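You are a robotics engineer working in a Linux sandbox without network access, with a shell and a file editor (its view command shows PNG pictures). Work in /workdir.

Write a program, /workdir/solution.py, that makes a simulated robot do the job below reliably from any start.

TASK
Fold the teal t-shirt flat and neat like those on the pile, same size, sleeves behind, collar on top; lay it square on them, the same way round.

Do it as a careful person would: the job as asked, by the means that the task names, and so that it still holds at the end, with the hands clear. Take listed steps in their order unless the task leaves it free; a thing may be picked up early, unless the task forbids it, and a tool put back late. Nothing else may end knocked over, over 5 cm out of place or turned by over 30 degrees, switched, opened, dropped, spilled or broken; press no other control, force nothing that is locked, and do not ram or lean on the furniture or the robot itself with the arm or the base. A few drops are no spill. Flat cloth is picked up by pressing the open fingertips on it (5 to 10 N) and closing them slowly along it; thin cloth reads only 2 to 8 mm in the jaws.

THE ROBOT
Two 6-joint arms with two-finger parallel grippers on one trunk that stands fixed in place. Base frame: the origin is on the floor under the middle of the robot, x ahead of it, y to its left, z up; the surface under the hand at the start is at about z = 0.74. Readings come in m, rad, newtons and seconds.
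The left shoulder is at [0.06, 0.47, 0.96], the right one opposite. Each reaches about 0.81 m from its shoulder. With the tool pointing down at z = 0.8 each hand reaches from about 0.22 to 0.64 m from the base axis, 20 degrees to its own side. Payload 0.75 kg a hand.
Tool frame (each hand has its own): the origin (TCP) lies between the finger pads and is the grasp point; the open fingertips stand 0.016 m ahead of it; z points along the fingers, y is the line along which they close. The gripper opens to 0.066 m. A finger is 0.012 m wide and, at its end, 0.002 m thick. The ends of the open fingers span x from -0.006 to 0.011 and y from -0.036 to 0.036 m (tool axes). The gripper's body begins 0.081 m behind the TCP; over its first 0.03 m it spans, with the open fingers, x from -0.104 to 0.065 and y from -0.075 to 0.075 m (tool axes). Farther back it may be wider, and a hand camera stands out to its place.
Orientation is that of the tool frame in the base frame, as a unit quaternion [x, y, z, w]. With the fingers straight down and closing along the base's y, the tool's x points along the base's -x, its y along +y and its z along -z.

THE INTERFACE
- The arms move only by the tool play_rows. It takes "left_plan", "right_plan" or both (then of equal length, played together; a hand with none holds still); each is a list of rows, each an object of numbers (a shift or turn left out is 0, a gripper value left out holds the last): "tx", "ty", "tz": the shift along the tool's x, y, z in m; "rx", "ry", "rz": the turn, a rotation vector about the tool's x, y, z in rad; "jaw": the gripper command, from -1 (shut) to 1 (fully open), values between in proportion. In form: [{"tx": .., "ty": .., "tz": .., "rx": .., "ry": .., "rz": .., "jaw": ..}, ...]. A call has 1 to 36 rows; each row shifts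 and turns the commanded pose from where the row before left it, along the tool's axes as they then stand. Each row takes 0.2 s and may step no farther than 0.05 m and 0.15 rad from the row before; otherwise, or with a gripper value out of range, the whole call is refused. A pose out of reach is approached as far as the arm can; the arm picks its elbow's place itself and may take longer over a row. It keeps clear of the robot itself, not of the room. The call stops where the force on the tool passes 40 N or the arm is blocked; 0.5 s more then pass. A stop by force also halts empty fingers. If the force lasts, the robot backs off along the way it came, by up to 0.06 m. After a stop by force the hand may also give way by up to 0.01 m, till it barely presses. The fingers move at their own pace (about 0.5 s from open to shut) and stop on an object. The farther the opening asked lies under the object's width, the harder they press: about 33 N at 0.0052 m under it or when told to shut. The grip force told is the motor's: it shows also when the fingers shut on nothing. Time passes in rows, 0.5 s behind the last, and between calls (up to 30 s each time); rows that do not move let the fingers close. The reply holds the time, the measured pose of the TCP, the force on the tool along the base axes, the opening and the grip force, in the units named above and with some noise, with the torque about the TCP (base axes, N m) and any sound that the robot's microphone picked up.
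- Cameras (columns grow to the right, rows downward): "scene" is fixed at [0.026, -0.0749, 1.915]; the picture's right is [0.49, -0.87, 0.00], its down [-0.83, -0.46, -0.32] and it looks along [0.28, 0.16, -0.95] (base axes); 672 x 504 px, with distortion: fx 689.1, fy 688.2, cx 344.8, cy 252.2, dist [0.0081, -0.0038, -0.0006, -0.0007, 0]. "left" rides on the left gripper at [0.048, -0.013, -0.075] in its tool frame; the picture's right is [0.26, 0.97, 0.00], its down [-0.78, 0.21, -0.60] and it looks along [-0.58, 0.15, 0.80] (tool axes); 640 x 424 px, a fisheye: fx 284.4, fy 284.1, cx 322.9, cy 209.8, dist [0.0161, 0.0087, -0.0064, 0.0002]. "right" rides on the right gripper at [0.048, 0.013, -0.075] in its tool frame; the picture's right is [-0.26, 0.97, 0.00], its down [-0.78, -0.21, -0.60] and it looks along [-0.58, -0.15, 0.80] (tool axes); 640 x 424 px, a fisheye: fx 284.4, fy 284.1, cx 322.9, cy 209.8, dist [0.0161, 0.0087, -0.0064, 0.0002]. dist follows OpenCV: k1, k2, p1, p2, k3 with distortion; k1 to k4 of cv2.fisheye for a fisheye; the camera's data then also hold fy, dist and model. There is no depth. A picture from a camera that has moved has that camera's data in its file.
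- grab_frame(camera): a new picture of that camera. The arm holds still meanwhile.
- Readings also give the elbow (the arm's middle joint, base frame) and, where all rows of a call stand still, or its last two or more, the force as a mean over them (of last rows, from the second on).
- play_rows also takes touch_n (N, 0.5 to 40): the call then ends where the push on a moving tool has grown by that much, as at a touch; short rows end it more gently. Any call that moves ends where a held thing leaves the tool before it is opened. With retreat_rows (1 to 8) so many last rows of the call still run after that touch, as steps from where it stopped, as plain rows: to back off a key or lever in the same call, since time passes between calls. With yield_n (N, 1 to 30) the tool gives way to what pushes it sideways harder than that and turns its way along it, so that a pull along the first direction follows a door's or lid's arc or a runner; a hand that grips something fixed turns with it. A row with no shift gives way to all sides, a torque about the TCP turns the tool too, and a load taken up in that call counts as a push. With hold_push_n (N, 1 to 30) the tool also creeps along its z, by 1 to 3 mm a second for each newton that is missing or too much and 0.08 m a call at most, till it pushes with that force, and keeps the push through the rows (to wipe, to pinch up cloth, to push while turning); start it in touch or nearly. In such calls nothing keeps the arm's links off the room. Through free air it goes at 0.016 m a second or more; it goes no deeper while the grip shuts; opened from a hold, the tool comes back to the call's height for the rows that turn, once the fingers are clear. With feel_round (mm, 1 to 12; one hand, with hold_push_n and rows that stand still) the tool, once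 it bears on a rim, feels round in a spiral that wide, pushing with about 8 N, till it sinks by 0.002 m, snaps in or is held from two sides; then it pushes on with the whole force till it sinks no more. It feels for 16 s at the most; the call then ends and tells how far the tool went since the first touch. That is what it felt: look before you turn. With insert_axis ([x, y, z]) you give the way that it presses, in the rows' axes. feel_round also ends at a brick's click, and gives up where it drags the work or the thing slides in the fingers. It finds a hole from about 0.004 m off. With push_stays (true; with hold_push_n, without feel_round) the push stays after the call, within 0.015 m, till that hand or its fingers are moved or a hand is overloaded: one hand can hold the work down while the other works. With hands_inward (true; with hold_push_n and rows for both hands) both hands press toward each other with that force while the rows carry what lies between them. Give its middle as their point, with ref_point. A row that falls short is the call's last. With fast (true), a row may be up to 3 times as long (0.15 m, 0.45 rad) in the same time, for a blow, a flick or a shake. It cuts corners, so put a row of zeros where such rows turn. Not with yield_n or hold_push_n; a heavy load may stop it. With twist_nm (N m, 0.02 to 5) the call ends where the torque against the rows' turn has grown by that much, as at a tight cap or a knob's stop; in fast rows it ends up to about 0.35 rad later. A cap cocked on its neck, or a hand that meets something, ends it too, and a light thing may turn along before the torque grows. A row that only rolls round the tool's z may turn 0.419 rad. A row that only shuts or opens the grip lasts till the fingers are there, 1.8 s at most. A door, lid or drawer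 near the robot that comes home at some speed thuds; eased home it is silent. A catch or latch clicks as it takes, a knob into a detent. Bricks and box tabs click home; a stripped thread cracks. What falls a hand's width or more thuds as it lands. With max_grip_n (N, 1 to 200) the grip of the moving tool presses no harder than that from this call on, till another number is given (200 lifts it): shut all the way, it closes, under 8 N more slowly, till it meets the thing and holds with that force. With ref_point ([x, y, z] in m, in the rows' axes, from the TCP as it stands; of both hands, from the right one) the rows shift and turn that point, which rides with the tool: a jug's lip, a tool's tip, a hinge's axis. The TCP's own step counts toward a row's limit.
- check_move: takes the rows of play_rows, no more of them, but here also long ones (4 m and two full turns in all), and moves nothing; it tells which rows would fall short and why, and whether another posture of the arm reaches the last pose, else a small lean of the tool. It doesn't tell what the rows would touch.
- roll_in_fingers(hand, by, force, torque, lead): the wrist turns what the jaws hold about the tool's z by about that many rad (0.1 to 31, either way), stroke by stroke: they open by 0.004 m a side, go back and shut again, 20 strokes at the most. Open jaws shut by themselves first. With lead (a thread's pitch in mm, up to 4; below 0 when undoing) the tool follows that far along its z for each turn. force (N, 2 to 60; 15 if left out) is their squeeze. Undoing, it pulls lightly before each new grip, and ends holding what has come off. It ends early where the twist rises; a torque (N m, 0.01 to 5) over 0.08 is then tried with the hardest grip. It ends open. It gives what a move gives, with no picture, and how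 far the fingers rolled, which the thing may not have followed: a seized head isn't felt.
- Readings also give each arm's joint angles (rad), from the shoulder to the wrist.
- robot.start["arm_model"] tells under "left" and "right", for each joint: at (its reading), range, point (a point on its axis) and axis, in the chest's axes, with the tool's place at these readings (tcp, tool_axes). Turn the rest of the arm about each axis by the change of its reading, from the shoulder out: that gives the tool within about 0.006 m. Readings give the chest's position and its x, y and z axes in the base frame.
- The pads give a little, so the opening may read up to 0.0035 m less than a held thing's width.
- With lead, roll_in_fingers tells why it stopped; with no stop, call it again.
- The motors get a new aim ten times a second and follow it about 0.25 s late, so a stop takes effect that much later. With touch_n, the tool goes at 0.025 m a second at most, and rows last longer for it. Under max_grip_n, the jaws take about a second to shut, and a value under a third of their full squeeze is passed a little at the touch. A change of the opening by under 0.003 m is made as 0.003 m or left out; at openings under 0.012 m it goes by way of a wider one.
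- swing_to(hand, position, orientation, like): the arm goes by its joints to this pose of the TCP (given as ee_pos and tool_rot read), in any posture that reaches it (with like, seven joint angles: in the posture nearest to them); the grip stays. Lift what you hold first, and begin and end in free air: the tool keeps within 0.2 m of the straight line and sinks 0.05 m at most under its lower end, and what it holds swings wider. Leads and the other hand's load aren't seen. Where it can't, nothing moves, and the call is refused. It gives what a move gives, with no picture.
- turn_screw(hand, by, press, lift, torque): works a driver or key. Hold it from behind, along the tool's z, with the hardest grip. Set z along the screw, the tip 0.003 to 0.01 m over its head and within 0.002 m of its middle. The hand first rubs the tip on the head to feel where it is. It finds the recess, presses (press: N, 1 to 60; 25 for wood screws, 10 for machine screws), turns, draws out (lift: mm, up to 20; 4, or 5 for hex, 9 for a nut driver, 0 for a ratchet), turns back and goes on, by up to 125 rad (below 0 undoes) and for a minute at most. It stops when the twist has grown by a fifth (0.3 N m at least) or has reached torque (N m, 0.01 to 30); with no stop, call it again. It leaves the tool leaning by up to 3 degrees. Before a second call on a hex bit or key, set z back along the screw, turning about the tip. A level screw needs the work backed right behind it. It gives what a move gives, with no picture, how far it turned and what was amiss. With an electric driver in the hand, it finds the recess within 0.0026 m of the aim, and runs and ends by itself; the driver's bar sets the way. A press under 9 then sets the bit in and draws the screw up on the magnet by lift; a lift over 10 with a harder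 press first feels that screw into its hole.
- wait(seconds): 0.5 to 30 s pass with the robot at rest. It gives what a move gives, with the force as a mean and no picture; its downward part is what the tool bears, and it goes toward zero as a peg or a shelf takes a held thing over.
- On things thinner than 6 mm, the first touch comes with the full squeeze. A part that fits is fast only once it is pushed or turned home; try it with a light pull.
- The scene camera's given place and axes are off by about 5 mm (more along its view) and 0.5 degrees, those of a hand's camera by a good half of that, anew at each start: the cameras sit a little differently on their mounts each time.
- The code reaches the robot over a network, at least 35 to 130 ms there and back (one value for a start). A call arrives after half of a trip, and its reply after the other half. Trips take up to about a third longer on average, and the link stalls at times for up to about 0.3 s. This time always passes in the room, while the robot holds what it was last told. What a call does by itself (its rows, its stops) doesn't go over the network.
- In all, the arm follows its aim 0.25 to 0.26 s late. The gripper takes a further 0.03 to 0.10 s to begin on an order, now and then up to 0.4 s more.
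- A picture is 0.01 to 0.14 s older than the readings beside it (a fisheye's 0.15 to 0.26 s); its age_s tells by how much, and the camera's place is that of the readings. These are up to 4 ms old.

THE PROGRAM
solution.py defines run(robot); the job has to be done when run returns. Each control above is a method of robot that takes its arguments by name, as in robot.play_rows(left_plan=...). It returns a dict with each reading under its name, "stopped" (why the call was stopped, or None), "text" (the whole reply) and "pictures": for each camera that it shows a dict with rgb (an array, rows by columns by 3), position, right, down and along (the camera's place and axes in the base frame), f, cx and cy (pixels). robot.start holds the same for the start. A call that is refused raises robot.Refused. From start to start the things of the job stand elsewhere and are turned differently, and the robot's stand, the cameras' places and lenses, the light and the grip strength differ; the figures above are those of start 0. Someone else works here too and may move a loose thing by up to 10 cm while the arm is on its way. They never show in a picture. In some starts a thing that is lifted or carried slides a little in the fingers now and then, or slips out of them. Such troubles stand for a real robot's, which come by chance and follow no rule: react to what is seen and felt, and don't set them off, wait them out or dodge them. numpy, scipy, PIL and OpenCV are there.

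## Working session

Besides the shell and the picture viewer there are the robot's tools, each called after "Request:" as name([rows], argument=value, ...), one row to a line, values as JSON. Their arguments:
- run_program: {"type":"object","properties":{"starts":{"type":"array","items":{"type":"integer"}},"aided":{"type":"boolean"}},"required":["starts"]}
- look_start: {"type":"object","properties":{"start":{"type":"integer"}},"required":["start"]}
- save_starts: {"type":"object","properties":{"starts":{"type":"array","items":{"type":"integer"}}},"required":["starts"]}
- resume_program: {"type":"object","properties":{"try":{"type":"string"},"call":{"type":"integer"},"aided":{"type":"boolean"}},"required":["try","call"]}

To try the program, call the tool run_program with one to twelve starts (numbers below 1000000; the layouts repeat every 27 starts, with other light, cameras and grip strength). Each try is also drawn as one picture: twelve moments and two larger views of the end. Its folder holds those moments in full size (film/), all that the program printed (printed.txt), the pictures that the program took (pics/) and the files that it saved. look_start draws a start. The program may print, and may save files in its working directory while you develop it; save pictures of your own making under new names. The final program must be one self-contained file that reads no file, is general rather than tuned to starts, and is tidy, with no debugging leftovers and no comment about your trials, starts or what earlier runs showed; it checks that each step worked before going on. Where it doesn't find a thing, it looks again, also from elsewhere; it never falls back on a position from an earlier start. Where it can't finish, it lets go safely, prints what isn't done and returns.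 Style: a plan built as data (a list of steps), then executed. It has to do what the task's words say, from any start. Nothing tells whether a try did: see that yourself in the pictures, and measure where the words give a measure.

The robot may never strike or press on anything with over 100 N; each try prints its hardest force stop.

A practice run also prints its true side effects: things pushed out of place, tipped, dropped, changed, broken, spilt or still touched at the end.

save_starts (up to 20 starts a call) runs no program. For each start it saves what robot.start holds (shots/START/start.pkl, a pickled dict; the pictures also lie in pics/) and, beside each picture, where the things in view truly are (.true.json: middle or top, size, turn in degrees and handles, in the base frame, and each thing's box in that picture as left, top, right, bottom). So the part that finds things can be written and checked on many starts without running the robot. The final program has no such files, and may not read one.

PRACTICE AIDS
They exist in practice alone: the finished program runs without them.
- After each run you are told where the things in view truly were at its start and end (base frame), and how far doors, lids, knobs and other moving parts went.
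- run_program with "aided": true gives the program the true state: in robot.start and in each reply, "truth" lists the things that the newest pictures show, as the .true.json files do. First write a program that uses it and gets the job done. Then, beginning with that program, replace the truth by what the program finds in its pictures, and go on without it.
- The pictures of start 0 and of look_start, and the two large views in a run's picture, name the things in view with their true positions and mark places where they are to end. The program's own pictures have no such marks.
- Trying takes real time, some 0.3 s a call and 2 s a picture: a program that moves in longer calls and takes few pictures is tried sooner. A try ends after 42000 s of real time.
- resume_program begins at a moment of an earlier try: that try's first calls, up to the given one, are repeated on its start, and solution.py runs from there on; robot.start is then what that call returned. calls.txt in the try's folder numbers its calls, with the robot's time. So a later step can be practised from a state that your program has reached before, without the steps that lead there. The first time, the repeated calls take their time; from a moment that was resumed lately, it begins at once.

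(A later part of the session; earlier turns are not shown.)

```bash
cd /workdir; cat dev/rig.py
```

```text
# ---------------------------------------------------------------- moving

class Trouble(Exception):
    """A step did not work out."""


XY, Z, HEADING, LEAN, OPENING, PUSH = slice(0, 2), 2, 3, slice(4, 6), 6, 7
PARTS = {"xy": XY, "height": Z, "heading": HEADING, "lean": LEAN, "opening": OPENING, "push": PUSH}
STIFFNESS = np.array([240.0, 240, 240, 130, 130, 100])   # of the joints, N m / rad
MOST_LEAN = 49 * DEG    # beyond it the wrist straightens and loses a freedom
DOWN = np.diag([-1.0, 1.0, -1.0])


def pose(xy, height, heading=0.0, lean=(0.0, 0.0), opening=FULL_OPENING):
    """A hand's pose: the point between the fingertips, its height over the table, the heading
    (square to the closing line), the way and angle by which the fingers point off the vertical,
    the opening, and the downward push."""
    return np.array([*xy, height, heading, *lean, opening, 0.0], float)


def changed(p, **parts):
    p = p.copy()
    for name, value in parts.items():
        p[PARTS[name]] = value
    return p


def tool_axes(p):
    return turn([p[LEAN][1], -p[LEAN][0], 0]) @ turn([0, 0, p[HEADING]]) @ DOWN


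def tips_from_tcp(axes):
    """From the TCP to the point between the fingertips, at the height of their lower corners."""
    return TIP * axes[:, 2] + [0, 0, min(0.011 * axes[2, 0], -0.006 * axes[2, 0]) - TABLE]


def tcp_of(p):
    return p[:3] - tips_from_tcp(tool_axes(p))


def drawn_back(p, distance):
    """The pose moved back along the fingers."""
    return p - np.r_[distance * tool_axes(p)[:, 2], np.zeros(5)]


class Rig:
    """The robot, commanded in true poses: its joint and camera errors are allowed for."""

    def __init__(self, robot):
        self.robot, self.reading = robot, robot.start
        chest = np.array(robot.start["chest position"], float)
        self.chain = {h: Chain(robot.start["arm_model"][h], chest) for h in HANDS}
        self.errors = {"left": np.zeros(12), "right": np.zeros(12), "scene": np.zeros(6)}
        self.mount, self.command, self.at = {}, {}, {}
        for hand in HANDS:
            view = View(hand, robot.start["pictures"][hand])
            tcp, axes = self.read_pose(hand)
            self.mount[hand] = (axes.T @ (view.position - tcp), view.axes @ axes)
            self.at[hand] = pose((0, 0), 0)
            self.take_stock(hand)

    def read_pose(self, hand):
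        return (np.array(self.reading[hand + "_ee_pos"], float),
                Rotation.from_quat(self.reading[hand + "_tool_rot"]).as_matrix())

    def joints(self, hand):
        return np.array(self.reading[hand + "_joint angles"], float)[Chain.USED]

    def width(self, hand):
        return self.reading[hand + "_gripper_width"]

    def holds(self, hand):
        return self.width(hand) > 0.0006 and self.reading[hand + "_grip_force"] > 1.0

    def measured(self, hand):
        """The hand's true pose now."""
        tcp, axes = self.chain[hand].forward(self.joints(hand) + self.errors[hand][:6])
        off = axes[:2, 2]
        lean = off / (np.linalg.norm(off) + 1e-9) * np.arccos(np.clip(-axes[2, 2], -1, 1))
        heading = turn_of(turn([-lean[1], lean[0], 0]) @ axes @ DOWN)[2]
        heading += 2 * np.pi * np.round((self.at[hand][HEADING] - heading) / (2 * np.pi))
        return np.r_[tcp + tips_from_tcp(axes), heading, lean, self.width(hand), 0.0]

    def take_stock(self, hand):
        """Go on from where the hand is, after a move that was cut short."""
        self.command[hand] = (*self.read_pose(hand), self.joints(hand), np.zeros(6))
        self.at[hand] = changed(self.measured(hand), opening=self.at[hand][OPENING])

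    def trim(self, hands):
        """Let the next move make up for what the hands, at rest in free air, are off their poses."""
        for hand in hands:
            (tcp, axes, *rest), aimed, got = self.command[hand], self.at[hand], self.measured(hand)
            self.command[hand] = (tcp + tcp_of(got) - tcp_of(aimed), tool_axes(got) @ tool_axes(aimed).T @ axes, *rest)

    def spare_reach(self, hand, p):
        """How much farther out from the shoulder the wrist could go."""
        wrist = tcp_of(p) - 0.2 * tool_axes(p)[:, 2] - self.chain[hand].shoulder
        out, up = np.hypot(wrist[0], wrist[1]), wrist[2]
        if up < 0.094:
            return 0.302 + np.sqrt(max(0.09 - (up - 0.047) ** 2, 0)) - out
        return np.sqrt(max(0.606 ** 2 - up * up, 0)) - out

    def leaned(self, hand, p, along=None, spare=0.02):
        """The pose with the fingers leaned just enough to reach it, if need be only along one line."""
        way = p[XY] - self.chain[hand].shoulder[:2]
        if along is not None:
            way = unit(along) * (way @ unit(along))
        way = way / np.linalg.norm(way)
        tries = [changed(p, lean=p[LEAN] + way * angle) for angle in np.arange(0, 49, 1.5) * DEG]
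        tries = [p] + [t for t in tries if np.linalg.norm(t[LEAN]) < MOST_LEAN]
        return max(tries, key=lambda t: min(self.spare_reach(hand, t), spare))

    def rows(self, hand, poses):
        """Rows for these poses. Each joint is led by as much as its friction makes it trail."""
        chain, offset = self.chain[hand], self.errors[hand][:6]
        (tcp, axes, joints, way), rows = self.command[hand], []
        for p in poses:
            goal = chain.inverse(tcp_of(p), tool_axes(p), joints + offset)
            if goal is None:
                raise Trouble(f"the {hand} hand cannot reach {np.round(p[XY], 2)}")
            lever = np.linalg.norm((tcp_of(p) - 0.2 * tool_axes(p)[:, 2] - chain.shoulder)[:2])
            friction = np.array([0.13, 1.5 * lever, 0.42, 0.1, 0.17, 0.22]) * DEG
            sag = np.array([0, 0.73 - 2 * lever, -0.33, 0, 0.2, 0]) * DEG
            way = np.clip(way + 3 * (goal - offset - joints) / friction, -1, 1)
            joints = goal - offset
            give = -p[PUSH] * chain.solve(goal)[2][2] / STIFFNESS
            next_tcp, next_axes = chain.forward(joints + way * friction + sag + give)
            step = np.r_[axes.T @ (next_tcp - tcp), turn_of(axes.T @ next_axes),
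                         np.clip(2 * p[OPENING] / FULL_OPENING - 1, -1, 1)]
            rows.append(dict(zip(("tx", "ty", "tz", "rx", "ry", "rz", "jaw"), step.tolist())))
            tcp, axes = next_tcp, next_axes
        return rows, (tcp, axes, joints, way)

    def play(self, paths):
        """Play lists of poses, one row each; tells whether all rows ran in full."""
        count = max(len(path) for path in paths.values())
        for first in range(0, count, 36):
            parts = {h: (list(path) + [path[-1]] * count)[first:min(first + 36, count)]
                     for h, path in paths.items()}
            made = {h: self.rows(h, part) for h, part in parts.items()}
            self.reading = self.robot.play_rows(**{h + "_plan": m[0] for h, m in made.items()})
            for hand, (_, command) in made.items():
                self.command[hand], self.at[hand] = command, parts[hand][-1]
            short = self.reading["stopped"] or "out of reach" in self.reading["text"]
            self.note(list(made), short)  # DEV
            if short:
                for hand in made:
                    self.take_stock(hand)
                return False
        return True

    def through(self, goals, speed, spin):
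        """Rows along straight legs through each hand's goal poses, the hands keeping in step."""
        goals = {h: np.atleast_2d(g) for h, g in goals.items()}
        paths = {h: [self.at[h]] for h in goals}
        for leg in range(max(len(g) for g in goals.values())):
            steps = {h: g[min(leg, len(g) - 1)] - paths[h][-1] for h, g in goals.items()}
            seconds = max(max(np.linalg.norm(s[:3]) / speed, np.linalg.norm(s[3:6]) / spin,
                              abs(s[OPENING]) / 0.08, abs(s[PUSH]) / 15)
                          for s in steps.values())
            count = max(1, int(np.ceil(seconds / 0.2 - 0.05)))
            for hand, step in steps.items():
                start = paths[hand][-1]
                paths[hand] += [start + step * k / count for k in range(1, count + 1)]
        return {h: path[1:] for h, path in paths.items()}

    def move(self, goals, speed=0.15, spin=0.55):
        return self.play(self.through(goals, speed, spin))

    def back_off(self, hands):
        """Open the hands and draw them back along their fingers, whatever their poses."""
        self.reading = self.robot.play_rows(**{h + "_plan": [{"jaw": 0.0}] * 2 + [{"tz": -0.02}] * 5 for h in hands})
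        for hand in hands:
            self.at[hand] = changed(self.at[hand], opening=FULL_OPENING / 2)
            self.take_stock(hand)

    def place(self, view, errors=None):
        """The true place and axes of a picture's camera."""
        errors = self.errors[view.name] if errors is None else errors
        if view.name == "scene":
            return view.told[0] + errors[3:], view.told[1] @ turn(errors[:3])
        tcp, axes = self.chain[view.name].forward(view.joints + errors[:6])
        spot, look = self.mount[view.name]
        return tcp + axes @ (spot + errors[9:]), look @ turn(errors[6:9]) @ axes.T

    def look(self, camera):
        if camera != "scene":
            self.reading = self.robot.wait(seconds=0.5)
        view = View(camera, self.robot.grab_frame(camera=camera)["pictures"][camera])
        if camera != "scene":
            spot, look = self.mount[camera]
            axes = view.axes.T @ look
            view.joints = self.chain[camera].inverse(view.position - axes @ spot, axes, self.joints(camera))
        view.position, view.axes = self.place(view)
        self.keep(view)  # DEV
        return view

    def parked(self, hand):
        return pose((0.32, 0.44 * SIDE[hand]), 0.20, -30 * DEG * SIDE[hand])

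    def park(self):
        self.move({hand: self.parked(hand) for hand in HANDS})

    def view_from(self, hand, target, height, heading, tilt=0.0):
        """A picture of a place from a hand's camera, with the other hand out of the way."""
        back = (height + 0.09) * np.tan(18 * DEG + tilt) - 0.048 - 0.09 * np.sin(tilt)
        xy = np.asarray(target) - unit(heading) * back
        xy[0] = max(xy[0], 0.29 if height < 0.13 else 0.25)
        for _ in range(40):
            p = self.leaned(hand, pose(xy, height, heading, unit(heading) * tilt), spare=0.025)
            if self.spare_reach(hand, p) > 0.024 and np.linalg.norm(p[LEAN]) < max(tilt + 5 * DEG, 20 * DEG):
                break
            xy = xy + (self.chain[hand].shoulder[:2] - xy) * 0.025
        self.move({hand: p, OTHER[hand]: self.parked(OTHER[hand])})
        return self.look(hand)


# ---------------------------------------------------------------- finding things

ERROR_SIZES = {"scene": np.r_[[0.4 * DEG] * 3, 0.004, 0.004, 0.008],
               "left": np.r_[np.array([1.5, 1, 1, 4, 3, 4, 0.3, 0.3, 0.3]) * DEG, [0.003] * 3]}
ERROR_SIZES["right"] = ERROR_SIZES["left"]


def fit_shape(shape, guess, leeway, points, first_gate=0.04):
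    """The numbers with which an outline best runs through the points, and which points it meets."""
    guess, leeway = np.array(guess, float), np.array(leeway, float)
    numbers = guess
    for gate in np.geomspace(first_gate, 0.003, 16):
        miss = outside_by(shape(numbers), points)[0]
        weight = 1 / (1 + (miss / gate) ** 2) / 0.005
        slope = np.array([np.clip(outside_by(shape(numbers + 1e-4 * step), points)[0] - miss, -1e-4, 1e-4)
                          for step in np.diag(leeway)]) * weight / 1e-4
        numbers = numbers - leeway * np.linalg.solve(slope @ slope.T + np.eye(len(guess)),
                                                     slope @ (miss * weight) + (numbers - guess) / leeway)
    return numbers, np.abs(outside_by(shape(numbers), points)[0]) < 0.005


def cut_off(polygon, beyond):
    """What is left of a polygon without the part where the linear measure is positive."""
    kept = []
    for a, b, far_a, far_b in zip(polygon, np.roll(polygon, -1, 0), beyond, np.roll(beyond, -1)):
        if far_a <= 0:
            kept.append(a)
        if far_a * far_b < 0:
            kept.append(a + (b - a) * far_a / (far_a - far_b))
    return np.array(kept)


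# A shirt is told by: its frame, each side's width at the hem and at the shoulder, and where it begins.
WIDTHS, BEGIN = {"left": slice(3, 5), "right": slice(5, 7)}, 7
UNFOLDED = np.array([0.3, 0.3, 0.3, 0.3, -0.01])


def shirt_shape(numbers):
    outline = cut_off(SHIRT, numbers[BEGIN] - SHIRT[:, 0])
    for side in HANDS:
        low, high = numbers[WIDTHS[side]]
        outline = cut_off(outline, SIDE[side] * outline[:, 1] - low - (high - low) * outline[:, 0] / 0.335)
    return Frame(*numbers[:3]).to_base(outline)


def fit_shirt(guesses, points, first_gate=0.04):
    """The best of the fits from these guesses, and which points it meets."""
    return max((fit_shape(shirt_shape, g, np.r_[0.1, 0.1, 0.3, np.where(np.isclose(g[3:], UNFOLDED), 1e-9, 0.01)],
                          points, first_gate) for g in guesses), key=lambda fit: fit[1].sum())


def other_cloth(views, shirt):
    """The middle of the largest patch of teal on the table that is not the shirt, or None."""
    grid = Frame(0.5, 0, 0).grid(0.35, 0.75, 0.01)
    seen = np.zeros(grid.shape[:2], np.float32)
    for view in views:
        at = np.argwhere(shown_at(view, colours(view.rgb)["teal"], grid, PILE_EDGE))
        spots = grid[tuple(at.T)]
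        below = spots + (spots - view.position[:2]) * (PILE_EDGE - CLOTH) / (view.position[2] - PILE_EDGE)
        seen[tuple(at[outside_by(shirt_shape(shirt), below)[0] > 0.02].T)] += 1
    share = cv2.GaussianBlur(np.sqrt(seen), (0, 0), 5)
    return grid[np.unravel_index(share.argmax(), share.shape)] if share.max() > 0.25 else None


def patch_near(views, colour, near, top, radius, least):
    """The middle of the patch of a colour, of at least some area, that lies nearest to a place; or None."""
    grid = Frame(*near, 0).grid(radius, radius, 0.002)
    seen = np.any([shown_at(view, colours(view.rgb)[colour], grid, top) for view in views], 0)
    count, labels = cv2.connectedComponents(cv2.morphologyEx(seen.astype(np.uint8), cv2.MORPH_CLOSE, np.ones((9, 9))))
    patches = [grid[labels == k] for k in range(1, count)]
    return min((np.median(patch, 0) for patch in patches if len(patch) * 0.002 ** 2 > least),
               key=lambda middle: np.linalg.norm(middle - near), default=None)


def fit_folded(views, near, top):
    """The frame of a folded shirt that lies print up around a place, or None."""
    yellow = patch_near(views, "yellow", near, top, 0.17, 6e-4)
    red = None if yellow is None else patch_near(views, "red", yellow, top, 0.085, 2e-4)
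    if red is None:
        return None
    heading = np.arctan2(*(Frame(0, 0, 33 * DEG).to_own(yellow - red))[::-1])
    guess = np.r_[Frame(*yellow, heading).to_base(-DISC), heading]
    points = edge_points(views, 0.02, top - 0.022)
    numbers, met = fit_shape(lambda n: Frame(*n).to_base(FOLDED), guess, (0.01, 0.01, 0.1),
                             points[np.linalg.norm(points - guess[:2], axis=1) < 0.14], 0.02)
    return Frame(*numbers) if met.sum() > 15 else None


def calibrate(rig, views, shirt):
    """Fit the joint and camera errors, and the shirt's place, to pictures of the open shirt."""
    names = ("scene", "left", "right")
    cuts = np.cumsum([len(ERROR_SIZES[n]) for n in names])
    sizes = np.concatenate([ERROR_SIZES[n] for n in names] + [[1.0] * 3])
    slots = dict(zip(names + ("shirt",), np.split(np.arange(len(sizes)), cuts)))
    seen = [(view, view.rays(cloth_edges(view)[0])) for view in views]

    def landed(x, view, rays):
        points, reach = meet_level(*rig.place(view, x[slots[view.name]]), rays, CLOTH)
        return Frame(*x[-3:]).to_own(points), reach

    x = np.concatenate([rig.errors[n] for n in names] + [shirt.numbers()])
    for gate in np.geomspace(0.04, 0.004, 18):
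        curvature, gradient, misses = np.eye(len(x)), np.r_[(x / sizes)[:-3], 0, 0, 0], []
        for view, rays in seen:
            if len(rays) < 20:
                continue
            points, reach = landed(x, view, rays)
            miss, normal = outside_by(SHIRT, points)
            weight = min(1, np.sqrt(60 / len(rays))) / (0.001 + reach / view.focal[0]) / (1 + (miss / gate) ** 2)
            slope = np.zeros((len(x), len(rays)))
            for k in np.r_[slots[view.name], slots["shirt"]]:
                moved = landed(x + 1e-4 * sizes * (np.arange(len(x)) == k), view, rays)[0]
                slope[k] = ((moved - points) * normal).sum(1) * weight / 1e-4
            curvature += slope @ slope.T
            gradient += slope @ (miss * weight)
            misses.append(np.abs(miss[np.abs(miss) < 0.02]))
        x = x - np.linalg.solve(curvature, gradient) * sizes
    rig.errors.update({name: x[slots[name]] for name in names})
    for hand in HANDS:
        rig.at[hand] = changed(rig.measured(hand), opening=rig.at[hand][OPENING])
    for view in views:
        view.position, view.axes = rig.place(view)
    return Frame(*x[-3:]), np.median(np.concatenate(misses))
```

```bash
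cd /workdir; sed -n 1,370p dev/job.py
```

```text
# ---------------------------------------------------------------- the job

HALF_WIDTH = 0.071      # from the shirt's middle line to the fold of a side
HALF_FOLD = 0.185       # from the hem to the fold across the shirt
LENGTH = SHIRT[:, 0].max()
HEM_X = 0.305           # the hem lies here while the sides are folded,
ASIDE = 0.035           # this far off the robot's middle, for both hands to reach;
NEAR_HEM_X = 0.25       # and here when the shoulders are taken
PACKET_X = 0.6          # the middle of the folded shirt lies here while the pile is before it
GAP = 0.055             # between the two
PUSH_DEPTH = 0.077      # from the pile's middle to fingertips that push its side
SIDEWAYS = 84 * DEG     # square to a folded shirt's side, which tapers
ROOM = 0.3              # the folding needs the table this far to each side
CUFF_GRIP, CORNER_GRIP = (0.2605, 0.197), (0.02, 0.1145)
STROKES = ([(0.275, 0.035), (0.262, 0.125), (0.215, 0.215)], [(0.04, 0.035), (0.03, 0.16)])   # over sleeve and corner
FIRM = 0.0017           # thinner than this, the jaws hold no more than the very edge
# Looks at the open shirt that calibrate the arms: place on the shirt, height, heading, tilt.
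SURVEY = ([((0.12, 0.06), 0.24, 0, 0), ((0.24, 0.08), 0.22, -80, 0)],
          [((0.26, 0.16), 0.10, 0, 0), ((0.33, 0.05), 0.10, -35, 30), ((0.27, 0.15), 0.12, -130, 0),
           ((0.06, 0.10), 0.12, -90, 0), ((0.02, -0.09), 0.09, -60, 25), ((0.2, 0.15), 0.14, 40, 0)])


class Job:
    """What is known of the shirt and the pile, and the steps that work on them."""

    def __init__(self, robot):
        self.rig = Rig(robot)
        self.shirt = None       # its numbers, as shirt_shape takes them
        self.aim = None         # the numbers that the present step is to give it
        self.pile = None        # frame of the pile's top shirt
        self.disc = None        # where the yellow disc on top of the pile was last seen
        self.home = None        # where the pile lay before it was first moved
        self.laid = None        # frame of the shirt in that of the pile, once it lies on it
        self.pile_hand = None   # the hand on the pile's side
        self.lifted = set()     # the sides of the shirt that have been lifted

    @property
    def frame(self):
        return Frame(*self.shirt[:3])

    @property
    def pile_top(self):
        return PILE_HEIGHT if self.laid is None else STACK_HEIGHT

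    def width_at(self, u):
        return {h: np.interp(u, (0, 0.335), self.shirt[WIDTHS[h]]) for h in HANDS}

    def middle(self):
        """The frame in the middle of the shirt, once its sides are folded."""
        u = (self.shirt[BEGIN] + LENGTH) / 2
        width = self.width_at(u)
        return Frame(*self.frame.to_base((u, (width["left"] - width["right"]) / 2)), self.frame.heading)

    # ---- seeing

    def off_pile(self, points):
        return outside_by(self.pile.to_base(FOLDED), points)[0]

    def shirt_edges(self, views):
        """Points on the table where these pictures show an edge of cloth that is not the pile's."""
        flat, high = edge_points(views), edge_points(views, base=PILE_EDGE)
        u, v = self.frame.to_own(flat).T
        doubled = (u < 0.33) & (np.where(v > 0, *(self.shirt[WIDTHS[h]][0] for h in HANDS)) < 0.2)
        points = np.where(doubled[:, None], edge_points(views, 0.022 if self.shirt[BEGIN] > 0 else 0.012), flat)
        return points[(np.minimum(self.off_pile(flat), self.off_pile(high)) > 0.015) & (np.hypot(u - 0.18, v) < 0.42)]

    def shift_at(self, spot, points, radius, leeway):
        """How far the outline around a spot lies from its measured place, and how many points say so."""
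        outline, around = shirt_shape(self.shirt) - spot, points[np.linalg.norm(points - spot, axis=1) < radius]
        shift, met = fit_shape(lambda n: Frame(*(spot + n[:2]), n[2]).to_base(outline), np.zeros(3),
                               (leeway, leeway, 0.03), around, radius / 4)
        return shift[:2], met.sum()

    def follow(self, expected, leeway, lying):
        """While the hands hold the shirt, find its place from the part that lies flat."""
        self.rig.trim(HANDS)
        self.shirt[:3] = expected.numbers()
        points = self.shirt_edges([self.rig.look(camera) for camera in ("scene", *HANDS)])
        points = points[lying(*expected.to_own(points).T)]
        self.shirt[:3], met = fit_shape(lambda n: shirt_shape(np.r_[n, self.shirt[3:]]), self.shirt[:3], leeway, points)
        say('follow', show(self.frame), show(expected), met.sum(), len(points))  # DEV
        return self.frame

    def measure(self, *shapes, tidy=True):
        """Look at the shirt from both sides and from above, and fit the best of the shapes it may have."""
        tag('look')  # DEV
        self.shirt = shapes[0].copy()
        middle = self.frame.to_base((max(0.2, (self.shirt[BEGIN] + LENGTH) / 2), 0))
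        views = [self.rig.view_from(h, middle + (0, SIDE[h] * 0.07), 0.22, -SIDE[h] * 80 * DEG) for h in HANDS]
        self.rig.park()
        points = self.shirt_edges(views + [self.rig.look("scene")])
        shifts = [(0, 0), (0.07, 0), (-0.07, 0), (0, 0.07), (0, -0.07)]
        self.shirt, met = fit_shirt([shape + np.r_[shift, np.zeros(6)] for shape in shapes for shift in shifts], points)
        stray = np.sum(outside_by(shirt_shape(self.shirt), points)[0] > 0.025)
        say('found', show(self.frame), (self.shirt[3:] * 1000).round(0), met.sum(), len(points), 'stray', stray)  # DEV
        if met.sum() < 50 or tidy and stray > 0.15 * met.sum():
            raise Trouble("the shirt does not have the shape it should have")

    def find_folded(self, near, top):
        """The frame of the folded shirt that lies on top around a place."""
        tag('pile')  # DEV
        for heading, aside in ((70, 0), (-70, -0.1), (40, 0.1)):
            views = [self.rig.view_from(self.pile_hand, near + (0, aside), top + 0.18, a * DEG) for a in (0, heading)]
            found = fit_folded(views, near, TABLE + top)
            if found is not None:
                self.disc = patch_near(views, "yellow", found.to_base(DISC), TABLE + top, 0.12, 2e-4)
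                say('folded', show(found))  # DEV
                return found
        raise Trouble("the pile was not found")

    def pile_drift(self, views):
        """How far the print on top of the pile is seen from its place; None where it does not show."""
        disc = patch_near(views, "yellow", self.disc, TABLE + self.pile_top, 0.12, 2e-4)
        say('disc', disc is not None and disc - self.disc)  # DEV
        return None if disc is None else np.linalg.norm(disc - self.disc)

    def find_pile(self, near):
        if self.laid is None:
            self.pile = self.find_folded(near, PILE_HEIGHT)
        else:
            shirt = self.find_folded(near, STACK_HEIGHT)
            heading = shirt.heading - self.laid.heading
            self.pile = Frame(*Frame(*shirt.origin, heading).to_base(-self.laid.origin), heading)

    # ---- touching

    def go(self, goals, speed=0.15):
        if not self.rig.move(goals, speed):
            raise Trouble("a move was cut short")

    def hover(self, goals):
        """Bring the open hands over their goals and take their pictures."""
        tag('over')  # DEV
        self.go({h: changed(drawn_back(p, 0.085), opening=FULL_OPENING) for h, p in goals.items()})
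        views = [self.rig.look(h) for h in goals]
        self.rig.trim(goals)
        return views

    def hover_over_shirt(self, goals):
        """Hover, and see that the shirt, and the pile if next to it, still lie as measured; gives the shirt's edges."""
        views = self.hover(goals)
        if self.pile.lies_at(self.before_shirt(), 0.05, np.pi) and (self.pile_drift(views) or 0) > 0.035:
            raise Trouble("the pile is not where it was")
        points = self.shirt_edges(views)
        shift, met = self.shift_at(np.mean([p[XY] for p in goals.values()], 0), points, 0.25, 0.03)
        still = np.sum(np.abs(outside_by(shirt_shape(self.shirt), points)[0]) < 0.008)
        say('hover', still, met, len(points), (shift * 1000).round(1))  # DEV
        if still < max(12, 0.7 * met):
            raise Trouble("the shirt is not where it was")
        return points

    def hover_by_pile(self, hand, goal):
        """Hover, and see from the print, or else from the edge, that the pile still lies as measured."""
        views = self.hover({hand: goal})
        drift, edge = self.pile_drift(views), edge_points(views, base=TABLE + self.pile_top - 0.01)
        if drift is None and len(edge) > 10:
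            drift = np.median(np.abs(self.off_pile(edge)))
        say('drift', drift, len(edge))  # DEV
        if drift is None or drift > 0.035:
            raise Trouble("the pile is not where it was")

    def press(self, goals, force):
        rig = self.rig
        self.go({h: drawn_back(p, 0.034) for h, p in goals.items()}, 0.1)
        rig.trim(goals)
        tag('down')  # DEV
        self.go({h: drawn_back(p, 0.008) for h, p in goals.items()}, 0.05)
        self.go({h: [p, changed(p, push=force)] for h, p in goals.items()}, 0.013)
        self.go({h: changed(rig.at[h], height=min(rig.at[h][Z], rig.measured(h)[Z])) for h in goals}, 0.03)

    def shove(self, paths, force):
        """Press at the first pose of each path and slide what lies there along the rest."""
        rig = self.rig
        self.press({h: path[0] for h, path in paths.items()}, force)
        tag('shove')  # DEV
        self.go({h: [changed(p, height=rig.at[h][Z], push=force) for p in path[1:]] for h, path in paths.items()}, 0.07)
        self.go({h: [changed(rig.at[h], xy=2 * rig.at[h][XY] - rig.measured(h)[XY])] * 3 + [changed(rig.at[h], push=0)]
                 for h in paths}, 0.04)
        self.withdraw(paths)

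    def pinch(self, grips, force, thickness, tilt=0.0, roll=3 * DEG, lead=0.0):
        """Take edges of the shirt: one fingertip presses on it and the other slides in from the table.
        Each grip is: the place on the cloth, the way out over the edge, the hand's heading, its opening."""
        rig = self.rig

        def hand_pose(hand, wider=0.0):
            _, out, heading, opening = grips[hand]
            lean = unit(heading) * tilt - unit(out) * roll
            p = pose(inner[hand] + unit(out) * opening / 2, thickness, heading, lean, opening + wider)
            return rig.leaned(hand, p, heading, 0.015)

        def closing(hand):
            wide, out = rig.at[hand], unit(grips[hand][1])
            shut = changed(wide, xy=wide[XY] - out * (wide[OPENING] / 2 + lead), opening=0,
                           height=wide[Z] - np.sin(roll) * wide[OPENING] / 2)
            return [wide + (shut - wide) * f for f in np.linspace(0, 1 - 0.013 / wide[OPENING], 5)[1:]] + [shut] * 3

        inner = {h: grip[0] for h, grip in grips.items()}
        points = self.hover_over_shirt({h: hand_pose(h) for h in grips})
        inner = {h: spot + self.shift_at(spot, points, 0.06, 0.003)[0] for h, spot in inner.items()}
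        weak = list(grips)
        for wider in (0.0, 0.006, 0.012):
            if wider:
                tag('again')  # DEV
                self.go({h: changed(rig.at[h], push=0, height=thickness + 0.008) for h in weak}, 0.05)
                self.go({h: changed(hand_pose(h, wider), height=thickness + 0.008) for h in weak}, 0.05)
            self.press({h: hand_pose(h, wider) for h in weak}, force)
            tag('close')  # DEV
            rig.play({h: closing(h) for h in weak})
            weak = [h for h in grips if not rig.holds(h) or rig.width(h) < FIRM]
            if not weak:
                break
        if not self.holding():
            raise Trouble("a hand did not get the cloth")

    def holding(self):
        return all(self.rig.holds(hand) for hand in HANDS)

    def carry(self, paths, speed, onward=1.0, back=None):
        """Carry the cloth with both hands. If it slips beyond some share of the way, the other hand
        finishes alone; before that it puts the cloth back, by the poses given or else the way it came."""
        rig = self.rig

        def follow(poses):
            return rig.move({h: [rig.leaned(h, p, spare=0.015) for p in poses[h]] for h in HANDS}, speed)

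        start = dict(rig.at)
        if follow(paths) and self.holding():
            return
        reached = np.argmin([np.linalg.norm((p - rig.at["left"])[:3]) for p in paths["left"]])
        if reached >= onward * len(paths["left"]):
            follow({h: path[reached:] for h, path in paths.items()})
            return
        follow(back(rig.at) if back else {h: path[:reached][::-1] + [start[h]] for h, path in paths.items()})
        raise Trouble("the cloth slipped from a hand")

    def release(self, ways, opening, rise):
        """Open the hands and stroke the edges that they held down flat, each along its own way."""
        rig, paths = self.rig, {}
        tag('open')  # DEV
        for hand, way in ways.items():
            held = rig.at[hand]
            opened = changed(held, xy=held[XY] + way / np.linalg.norm(way) * 0.01, opening=opening)
            stroked = changed(opened, xy=opened[XY] + way, height=held[Z] + rise)
            paths[hand] = [rig.leaned(hand, p, spare=0.01) for p in (opened, opened, stroked)]
        rig.move(paths, 0.05)
        self.withdraw(ways)

    def withdraw(self, hands):
        tag('up')  # DEV
        paths = {}
        for hand in hands:
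            p = changed(self.rig.at[hand], push=0)
            lifted = [changed(p, xy=p[XY] - p[LEAN] * back, height=p[Z] + up)
                      for back, up in ((0.01, 0.035), (0.04, 0.11))]
            paths[hand] = [self.rig.leaned(hand, q, spare=0.01) for q in lifted]
        self.rig.move(paths)

    def let_go(self):
        """Open the hands where they are, and take them away."""
        rig = self.rig
        low = [h for h in HANDS if rig.at[h][OPENING] < 0.01 or rig.at[h][Z] < 0.08]
        if low:
            try:
                rig.move({h: changed(rig.at[h], push=0, height=rig.at[h][Z] + 0.004) for h in low})
                rig.move({h: changed(rig.at[h], opening=max(0.03, rig.at[h][OPENING])) for h in low})
                self.withdraw(low)
            except (Trouble, rig.robot.Refused):
                rig.back_off(low)
        rig.park()
        rig.trim(HANDS)

    def look_again(self):
        """Find out how things lie after a step went wrong."""
        if self.pile is not None:
            self.find_pile(self.pile.origin)
            if self.laid is None:
                self.measure(*[shape for shape in (self.shirt, self.aim) if shape is not None], tidy=False)

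    def slide_shirt(self, spots, stops, headings, force):
        """Press on spots of the shirt and slide it so that its middle runs through these frames."""
        rig, start = self.rig, self.middle() if len(spots) == 1 else self.frame
        way = stages(start, stops)
        height = 0.006 if self.shirt[BEGIN] > 0 else 0.003
        paths = {h: [pose(now.to_base(spot), height, now.heading + headings[h]) for now in way]
                 for h, spot in spots.items()}
        paths = {h: [rig.leaned(h, p, p[HEADING]) for p in path] for h, path in paths.items()}
        self.aim = np.r_[stops[-1].to_base(start.to_own(self.shirt[:2])), stops[-1].heading, self.shirt[3:]]
        self.hover_over_shirt({h: path[0] for h, path in paths.items()})
        self.shove(paths, force)
        self.measure(self.aim)

    def got_to(self, hand, frames, path):
        """Of the frames that go with the poses of a hand's path, the one that the hand has got to."""
        return frames[np.argmin([np.linalg.norm(p[XY] - self.rig.at[hand][XY]) for p in path])]

    def slide_pile(self, goal, within, via=None):
        """Press on the middle of the pile and slide it to a goal. It turns only while it is on its way.
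        The fingers lean, which keeps their push steady."""
        rig, hand = self.rig, self.pile_hand
        for _ in range(3):
            start = self.pile
            if start.lies_at(goal, *within):
                return
            if via is None or start.lies_at(goal, 0.08, np.pi):
                detour = max(0, abs(goal.heading - start.heading) / 3 - np.linalg.norm(goal.origin - start.origin))
                via = (start.origin + goal.origin) / 2 + (0, SIDE[hand] * min(detour, 0.05))
            legs = [np.linalg.norm(via - end.origin) for end in (start, goal)]
            way = stages(start, [Frame(*via, start.toward(goal, legs[0] / sum(legs)).heading), goal])
            path = [pose(now.origin, PILE_HEIGHT + (-0.005 if self.laid is None else 0.008),
                         now.heading - SIDE[hand] * 10 * DEG) for now in way]
            path = [rig.leaned(hand, changed(p, lean=unit(p[HEADING]) * 14 * DEG), p[HEADING]) for p in path]
            self.hover_by_pile(hand, changed(path[0], height=self.pile_top))
            self.home = self.home or self.pile
            try:
                self.shove({hand: path}, 6.5)
            finally:
                self.pile, via = self.got_to(hand, way, path), None
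            self.find_pile(self.pile.origin)
            pprobe(self, 'pile')  # DEV
        if not self.pile.lies_at(goal, within[0] + 0.01, within[1] + 4 * DEG):
            raise Trouble("the pile does not slide into place")

    def behind(self, hand, frame, gap=0.0, aside=0.0):
        """A hand's pose with its fingertips low at the side of the pile, to push it outward."""
        facing = Frame(*frame.origin, frame.heading + SIDE[self.pile_hand] * SIDEWAYS)
        return pose(facing.to_base((-PUSH_DEPTH - gap, aside)), 0.003,
                    facing.heading - np.pi * SIDE[hand] * (hand == self.pile_hand), facing.axes[0] * 26 * DEG)

    def pushes(self, hand, start, lengths, bends, spare):
        """The pushes with which a hand can steer the pile outward like a cart, each in two arcs:
        the frames that the pile passes, and a cost for the bends."""
        if self.rig.spare_reach(hand, self.behind(hand, start, 0.028)) < spare:
            return
        for length, *arcs in itertools.product(lengths, bends, bends):
            frames, step = [start], length / 8
            for turned in np.repeat(arcs, 4) * step:
                ahead = unit(SIDE[self.pile_hand] * SIDEWAYS + turned / 2) * step
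                frames.append(Frame(*frames[-1].to_base(ahead), frames[-1].heading + turned))
            if self.rig.spare_reach(hand, self.behind(hand, frames[-1])) > spare:
                yield frames, 0.0013 * (abs(arcs[0] + arcs[1]) / 2 + abs(arcs[0] - arcs[1]))

    def best_push(self, start, goal, spare):
        """How far from a goal the best push of the pile's own hand leaves it, and the frames of that push."""
        lengths = np.linalg.norm(goal.origin - start.origin) * np.array([0.85, 1.02])
        pushes = self.pushes(self.pile_hand, start, lengths, np.linspace(-7, 7, 9), spare)
        return min(((frames[-1].off(goal) + cost, frames) for frames, cost in pushes),
                   key=lambda push: push[0], default=(np.inf, None))

    def push_pile(self, hand, frames):
        """Push the pile through these frames by its lowest shirt, off centre as a bend needs, and find it again."""
        rig, start, end = self.rig, frames[0], frames[-1]
        aside = -0.003 * (end.heading - start.heading) / np.linalg.norm(end.origin - start.origin)
        path = [self.behind(hand, start, 0.028, aside)] + [self.behind(hand, frame, 0.0, aside) for frame in frames]
        path = [rig.leaned(hand, p, p[HEADING], 0.01) for p in path]
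        self.go({OTHER[hand]: rig.parked(OTHER[hand])})
        self.hover_by_pile(hand, rig.leaned(hand, changed(path[0], height=0.02), path[0][HEADING], 0.05))
        tag('push')  # DEV
        self.go({hand: drawn_back(path[0], 0.014)}, 0.08)
        self.go({hand: path[:2]}, 0.02)
        eased = changed(path[-1], xy=path[-1][XY] - 0.04 * path[-1][LEAN], height=0.02)
        try:
            self.go({hand: path[2:] + [eased]}, 0.06)
        finally:
            self.pile = self.got_to(hand, frames, path[1:])
        self.withdraw([hand])
        say('pushed', hand, show(frames[0]), show(frames[len(frames) // 2]), show(self.pile))  # DEV
        self.find_pile(self.pile.origin)
```

```bash
cd /workdir; sed -n 370,720p dev/job.py
```

```text
        self.find_pile(self.pile.origin)
        pprobe(self, 'pile')  # DEV

    # ---- the steps

    def survey(self):
        """Find the open shirt, calibrate the arms and cameras on it, and find the pile."""
        rig = self.rig
        tag('survey')  # DEV
        rig.park()
        guesses = [np.r_[x, y, a, UNFOLDED] for x in (0.22, 0.32) for y in (-0.12, 0, 0.12) for a in (-0.2, 0.2)]
        views = [rig.look("scene")]
        shirt, met = fit_shirt(guesses, edge_points(views))
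        if met.sum() < 60:
            views += [rig.view_from(h, (0.42, SIDE[h] * 0.1), 0.24, 0.0) for h in HANDS]
            shirt, met = fit_shirt(guesses, edge_points(views))
        if met.sum() < 60:
            raise Trouble("the open shirt was not found")
        frame = Frame(*shirt[:3])
        for stage in SURVEY:
            for hand in HANDS:
                views += [rig.view_from(hand, frame.to_base((u, SIDE[hand] * v)), height,
                                        SIDE[hand] * heading * DEG, tilt * DEG)
                          for (u, v), height, heading, tilt in stage]
            rig.park()
            frame, miss = calibrate(rig, views, frame)
        self.shirt, around = np.r_[frame.numbers(), UNFOLDED], [rig.look(c) for c in ("scene", *HANDS)]
        moved = fit_shirt([self.shirt], edge_points(around[:1]))[0] - self.shirt
        say('calibrated', show(frame), miss, moved[:3])  # DEV
        if miss > 0.0015 or np.linalg.norm(moved[:2]) > 0.005:
            raise Trouble("the pictures of the shirt do not agree")
        near = other_cloth(around, self.shirt)
        if near is None:
            around += [rig.view_from(h, (0.55, SIDE[h] * 0.45), 0.24, 0.0) for h in HANDS]
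            near = other_cloth(around, self.shirt)
        if near is None:
            raise Trouble("the pile was not found")
        self.pile_hand = "left" if near[1] > 0 else "right"
        self.find_pile(near)
        rig.park()

    def make_room(self):
        """Slide the pile aside if it lies where the shirt is to be folded."""
        side = SIDE[self.pile_hand]
        lacking = ROOM - (side * self.pile.to_base(FOLDED)[:, 1]).min()
        if lacking > 0.012:
            self.slide_pile(Frame(*(self.pile.origin + (0, side * lacking)), self.pile.heading), (0.012, 15 * DEG))
            self.rig.park()

    def straighten(self, side, within):
        """Slide the shirt with both hands to where this side of it can be taken."""
        goal = Frame(HEM_X, -SIDE[side] * ASIDE, 0)
        between = (0.2, 0) if self.is_open(OTHER[side]) else (0.24, SIDE[side] * 0.05)
        for _ in range(3):
            if self.frame.lies_at(goal, within, 5 * within):
                return
            self.slide_shirt({h: np.add(between, (0, SIDE[h] * 0.095)) for h in HANDS}, [goal],
                             {h: -SIDE[h] * 35 * DEG for h in HANDS}, 5.0)
        if not self.frame.lies_at(goal, 0.025, 7 * DEG):
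            raise Trouble("the shirt does not slide into place")

    def is_open(self, side):
        return self.width_at(0)[side] > 0.2

    def is_folded(self, side):
        return np.abs(self.shirt[WIDTHS[side]] - HALF_WIDTH).max() < 0.025

    def brush_out(self, side):
        """Hold the shirt with one hand, and with the other brush a side that has dropped out flat again."""
        rig, frame, holder = self.rig, self.frame, OTHER[side]

        def over(hand, u, v):
            heading = frame.heading - SIDE[hand] * 60 * DEG
            p = pose(frame.to_base((u, SIDE[side] * v)), 0.003, heading, unit(heading) * 31 * DEG, 0.05)
            return rig.leaned(hand, p, heading)

        for stroke in STROKES:
            path = [over(side, u, v) for u, v in stroke]
            hold = over(holder, stroke[0][0], -0.062)
            self.hover_over_shirt({side: path[0], holder: hold})
            self.press({holder: hold}, 6.0)
            tag('brush')  # DEV
            self.go({side: path[0]}, 0.05)
            self.go({side: path[1:]}, 0.06)
            self.withdraw(HANDS)
            rig.look('scene'); rig.look(side)  # DEV
        self.aim = self.shirt.copy()
        self.aim[WIDTHS[side]] = UNFOLDED[:2]
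        self.measure(self.aim)

    def fold_side(self, by_pile, hinges, within):
        """Take a cuff and the hem's corner, and fold that side over the shirt's back."""
        side = self.pile_hand if by_pile else OTHER[self.pile_hand]
        if side in self.lifted and not self.is_folded(side):
            self.brush_out(side)
        if self.is_open(side):
            self.straighten(side, within)
            self.turn_side_over(side, hinges)
        if not self.is_folded(side):
            raise Trouble(f"the {side} side is not folded to the pile's width")

    def turn_side_over(self, side, hinges):
        rig, frame, sign, cuff, corner = self.rig, self.frame, SIDE[side], side, OTHER[side]
        spots = {cuff: np.multiply(CUFF_GRIP, (1, sign)), corner: np.multiply(CORNER_GRIP, (1, sign))}
        headings = {cuff: -sign * 2 * DEG, corner: sign * 45 * DEG}
        openings, arch, hinges = {cuff: 0.03, corner: 0.04}, {cuff: 0.8, corner: 1.1}, dict(zip((cuff, corner), hinges))
        self.pinch({h: (frame.to_base(spots[h]), frame.heading + headings[h] + sign * np.pi / 2,
                        frame.heading + headings[h], openings[h]) for h in HANDS},
                   force=6.0, thickness=0.002, lead=-0.002)

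        goal = Frame(HEM_X, sign * ASIDE, 0)
        self.lifted.add(side)
        tag('drag')  # DEV
        self.carry({h: [changed(rig.at[h], xy=now.to_base(spots[h]), height=0.014, push=0,
                                heading=now.heading + headings[h]) for now in stages(frame, [goal])] for h in HANDS},
                   0.08, back=lambda at: {h: [at[h]] for h in HANDS})
        now = self.follow(goal, (0.01, 0.01, 0.05), lambda u, v: sign * v < 0.04)
        self.aim = self.shirt.copy()
        self.aim[WIDTHS[side]] = HALF_WIDTH

        arcs = {h: [] for h in HANDS}
        for hand in HANDS:
            start, (u, v), hinge = rig.at[hand], spots[hand], sign * hinges[hand]
            for share in np.arange(1, 13) / 12:
                p = changed(start, xy=now.to_base((u, hinge + (v - hinge) * np.cos(np.pi * share))),
                            height=arch[hand] * abs(v - hinge) * np.sin(np.pi * share) + 0.012 + 0.004 * share,
                            lean=start[LEAN] * (1 - share))
                if hand == corner:
                    p[HEADING] -= sign * 70 * DEG * share
                    p[LEAN] += unit(now.heading + sign * 70 * DEG) * 35 * DEG * share
                arcs[hand].append(p)
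        tag('arc')  # DEV
        self.carry(arcs, 0.12, 0.55)
        self.release({cuff: -sign * now.axes[1] * 0.02, corner: -sign * now.axes[1] * 0.001}, 0.022, 0.004)
        probe(self, 'open')  # DEV
        self.measure(self.aim)

    def fold_in_half(self):
        """Take the shoulders with both hands and lay them on the hem."""
        if self.shirt[BEGIN] < 0:
            hand, goal = OTHER[self.pile_hand], Frame(NEAR_HEM_X + LENGTH / 2 - 0.005, 0, 0)
            for _ in range(2):
                if not self.middle().lies_at(goal, 0.018, 6 * DEG):
                    self.slide_shirt({hand: (-0.02, 0)}, [goal], {hand: 0.0}, 5.0)
            self.turn_shoulders_over()
        if abs(self.shirt[BEGIN] - HALF_FOLD) > 0.025:
            raise Trouble("the shirt is not folded to the pile's length")

    def turn_shoulders_over(self):
        rig, frame, width = self.rig, self.frame, self.width_at(0.33)
        grip, lands, top, low, splay, back = 0.305, 0.021, 0.155, 0.042, 22 * DEG, 20 * DEG
        low, back = V.get('low', low), V.get('back', back)  # DEV
        self.pinch({h: (frame.to_base((grip, SIDE[h] * (width[h] - 0.028))), frame.heading + SIDE[h] * splay,
                        frame.heading + SIDE[h] * (splay - np.pi / 2), 0.054) for h in HANDS},
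                   force=5.0, thickness=0.003, tilt=25 * DEG, lead=0.006)
        across = {h: frame.to_own(rig.measured(h)[XY])[1] + SIDE[h] * 0.003 for h in HANDS}

        def held(hand, place, height, share):
            """The hands lean apart so that their bodies keep clear, and turn over with the cloth."""
            heading = place.heading + SIDE[hand] * (splay * (1 - 2 * share) - np.pi / 2)
            lean = unit(heading) * 31 * DEG + place.axes[0] * back * share ** 2
            return pose(place.to_base((0, across[hand])), height, heading, lean, 0)

        above = Frame(*frame.to_base((grip, 0)), frame.heading)

        def laid_back(at):
            drawn = Frame(*frame.to_base((grip + 0.07 * (at["left"][Z] / top) ** 2, 0)), frame.heading)
            return {h: [held(h, above, at[h][Z], 0), held(h, drawn, 0.02, 0)] for h in HANDS}

        tag('lift')  # DEV
        self.carry({h: [held(h, above, 0.015, 0), held(h, above, top, 0.3)] for h in HANDS}, 0.1, back=laid_back)
        now = self.follow(Frame(*frame.to_base((0.08, 0)), frame.heading), (0.04, 0.005, 0.02),
                          lambda u, v: (u < 0.12) & (np.abs(v) < 0.14))
        probe(self, 'lift')  # DEV
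        hem = self.width_at(0)
        aside = (hem["left"] - hem["right"] - width["left"] + width["right"]) / 2
        goal = Frame(*now.to_base((lands, aside)), now.heading)
        self.aim = np.r_[goal.to_base((grip, 0)), goal.heading + SIDE[self.pile_hand] * np.pi,
                         self.shirt[WIDTHS["right"]], self.shirt[WIDTHS["left"]], HALF_FOLD]
        tag('lay')  # DEV
        self.carry({h: [held(h, above.toward(goal, np.sin(a)), low + (top - low) * np.cos(a), 0.3 + 0.7 * np.sin(a))
                        for a in np.linspace(0, 90, 9)[1:] * DEG] for h in HANDS}, 0.1, 0.4, laid_back)
        self.release({h: unit(now.heading + SIDE[h] * (np.pi - splay)) * 0.02 for h in HANDS}, 0.03, 0.0)
        self.measure(self.aim)
        probe(self, 'half')  # DEV

    def turn_round(self):
        """Turn the folded shirt so that its collar lies away from the robot, and slide it out."""
        hand = OTHER[self.pile_hand]
        goal = Frame(PACKET_X, SIDE[hand] * 0.01, 0)
        for _ in range(3):
            if self.middle().lies_at(goal, 0.02, 7 * DEG):
                probe(self, 'round')  # DEV
                return
            heading = self.frame.heading
            beyond = Frame(*goal.origin, -heading / 36)   # cloth turns a little less than the hand on it
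            turning = [Frame(0.45, SIDE[hand] * 0.08, a) for a in (heading, beyond.heading) if abs(heading) > 30 * DEG]
            self.slide_shirt({hand: (0, 0)}, turning + [beyond], {hand: -SIDE[hand] * 26 * DEG}, 5.0)
        raise Trouble("the folded shirt does not slide into place")

    def before_shirt(self):
        """The place for the pile in line with the folded shirt, between it and the robot."""
        shirt = self.middle()
        return Frame(*shirt.to_base((FOLDED[0, 0] - GAP - (LENGTH - self.shirt[BEGIN]) / 2, 0)), shirt.heading)

    def fetch_pile(self):
        """Draw the pile in front of the folded shirt."""
        self.find_pile(self.pile.origin)
        goal = self.before_shirt()
        say('goal', show(goal))  # DEV
        self.slide_pile(goal, (0.014, 5 * DEG), goal.origin + (0, SIDE[self.pile_hand] * 0.22))
        self.rig.park()

    def trailing_offset(self):
        """How far to the left of the pile's middle the far end of the held shirt lies."""
        sides = []
        for hand in HANDS:
            u, v = self.pile.to_own(edge_points([self.rig.look(hand)], base=TABLE + PILE_HEIGHT + 0.012)).T
            out = SIDE[hand] * v[(u > 0.03) & (u < 0.12)]
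            sides.append(out[(out > 0.04) & (out < 0.14)])
        say('trailing', [(len(s), len(s) and round(np.percentile(s, 75) * 1000)) for s in sides])  # DEV
        return (np.percentile(sides[0], 75) - np.percentile(sides[1], 75)) / 2 if min(map(len, sides)) > 5 else 0.0

    def lay_on_pile(self):
        """Take the fold with both hands, lift it until the collar end just brushes the pile, and lay the shirt down."""
        if not self.pile.lies_at(self.before_shirt(), 0.025, 9 * DEG):
            self.fetch_pile()
        pile, middle, tilt, inset, apart = self.pile, self.middle(), 16 * DEG, 0.026, 0.054
        inset, apart = V.get('inset', inset), V.get('apart', apart)  # DEV
        grip = inset - (LENGTH - self.shirt[BEGIN]) / 2
        self.pinch({h: (middle.to_base((grip, SIDE[h] * apart)), middle.heading + np.pi,
                        middle.heading + SIDE[h] * np.pi / 2, inset + 0.016) for h in HANDS},
                   force=6.0, thickness=0.004, tilt=-tilt, roll=5 * DEG, lead=0.002)

        def held(place, steps, aside=0.0, skew=0.0):
            frames = [(Frame(*place.to_base((u, aside)), place.heading + skew), height) for u, height in steps]
            return {h: [pose(f.to_base((0, SIDE[h] * apart)), PILE_HEIGHT + height, f.heading + SIDE[h] * np.pi / 2,
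                             -SIDE[h] * f.axes[1] * tilt, 0) for f, height in frames] for h in HANDS}

        tag('lift')  # DEV
        self.carry(held(middle, [(grip, -0.02), (grip - 0.01, 0.04)]), 0.1)
        self.rig.trim(HANDS)
        tag('lay')  # DEV
        top = inset - 2 * grip - 0.02
        self.carry(held(pile, [(0.125, 0.08), (0.105, top - 0.017), (0.08, top), (0.05, top), (0.025, top - 0.014),
                               (0.0, 0.1), (grip + 0.036, 0.062)]), 0.05, 0.0)
        aside = skew = 0.0
        for steps in ([(grip + 0.014, 0.042)], [(grip + 0.004, 0.034), (grip, 0.018)]):
            pprobe(self, 'held')  # DEV
            offset = np.clip(self.trailing_offset(), -0.02, 0.02)
            aside, skew = aside - 0.2 * offset, skew - 7.0 * offset
            self.carry(held(pile, steps, aside, skew), 0.022, 0.0)
        self.trailing_offset(); pprobe(self, 'held')  # DEV
        self.release({h: -pile.axes[0] * 0.015 for h in HANDS}, 0.026, 0.004)
        self.laid = Frame(0, 0, 0)

    def check_stack(self):
        """See that the shirt lies on the pile, the same way round, and that the two have one outline."""
        pile, shirt = self.pile, self.find_folded(self.pile.origin, STACK_HEIGHT)
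        self.laid = Frame(*pile.to_own(shirt.origin), shirt.heading - pile.heading)
        view = self.rig.view_from(self.pile_hand, pile.origin, 0.24, pile.heading)
        outline = pile.to_own(edge_points([view], STACK_HEIGHT - 0.01))
        outline = outline[np.abs(outline).max(1) < 0.2]
        if len(outline) < 30:
            raise Trouble("the outline of the pile does not show")
        size = np.ptp(np.percentile(outline, (2, 98), axis=0), axis=0)
        say('laid', show(self.laid), size)  # DEV
        pprobe(self, 'laid')  # DEV
        self.rig.park()
        if not shirt.lies_at(pile, 0.025, 12 * DEG) or np.any(size > PILE_SIZE + 0.03):
            raise Trouble("the shirt does not lie square on the pile")

    def return_pile(self):
        """Push the pile back to where it lay: with the far hand until the near one can get behind it."""
        if self.home is None:
            return
        hand, far, home = self.pile_hand, OTHER[self.pile_hand], self.home
        for _ in range(6):
            if self.pile.lies_at(home, 0.022, 12 * DEG):
                break
            out = SIDE[hand] * self.pile.origin[1]
            if out < 0.13:
                pushes = self.pushes(far, self.pile, np.array([0.19, 0.22, 0.25]) - out, np.linspace(-5, 5, 7), 0.0)
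                left_over, frames = min(((self.best_push(f[-1], home, 0.01)[0] + cost, f) for f, cost in pushes),
                                        key=lambda push: push[0], default=(np.inf, None))
            else:
                left_over, frames = self.best_push(self.pile, home, -0.025)
            if left_over > self.pile.off(home):
                break
            if out < 0.13:
                self.push_pile(far, frames)
            else:
                self.push_pile(hand, frames[:5] if self.pile.off(home) > 0.2 else frames)
        self.slide_pile(home, (0.034, 22 * DEG))
        tag('end'); [self.rig.view_from(self.pile_hand, self.pile.origin, 0.24, self.pile.heading + a * DEG) for a in (0, -70, 70)]; pprobe(self, 'laid')  # DEV


# ---------------------------------------------------------------- the plan

LET_GO = ("let go", Job.let_go, {})
PUT_BACK = ("put the pile back in its place", Job.return_pile, {})
PLAN = [
    ("find the shirt and the pile", Job.survey, {}),
    ("make room for the folding", Job.make_room, {}),
    ("fold the side by the pile", Job.fold_side, {"by_pile": True, "hinges": (0.088, 0.071), "within": 0.014}),
    ("fold the other side", Job.fold_side, {"by_pile": False, "hinges": (0.082, 0.074), "within": 0.025}),
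    ("fold the shirt in half", Job.fold_in_half, {}),
    ("turn it the pile's way round", Job.turn_round, {}),
    ("bring the pile up to it", Job.fetch_pile, {}),
    ("lay it on the pile", Job.lay_on_pile, {}),
    ("have it lie square", Job.check_stack, {}),
    PUT_BACK,
    ("leave the shirt lying square", Job.check_stack, {}),
]
ATTEMPTS = 4


def carry_out(job, name, action, arguments):
    """Do one step; where it goes wrong, let go, look again and repeat it. Tells whether it was done."""
    for attempt in range(ATTEMPTS):
        say('=====', name, attempt)  # DEV
        try:
            if attempt:
                job.let_go()
                job.look_again()
            job.aim = None
            action(job, **arguments)
            save(job, action.__name__ + str(arguments.get('by_pile', '')) + 'End' * name.startswith('leave'))  # DEV
            return True
        except (Trouble, job.rig.robot.Refused, ValueError, IndexError) as trouble:
            print(f"Trying to {name}: {trouble}.")
            say('TROUBLE', trouble)  # DEV
    return False


def run(robot):
    job, undone = Job(robot), list(PLAN)
    variant(robot)  # DEV
    while undone and carry_out(job, *undone[0]):
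        undone.pop(0)
    if not undone:
        print("The shirt lies folded on the pile.")
        return
    carry_out(job, *LET_GO)
    if PUT_BACK in undone and carry_out(job, *PUT_BACK):
        undone.remove(PUT_BACK)
    carry_out(job, *LET_GO)
    print("Not done: " + "; ".join(name for name, _, _ in undone) + ".")
```

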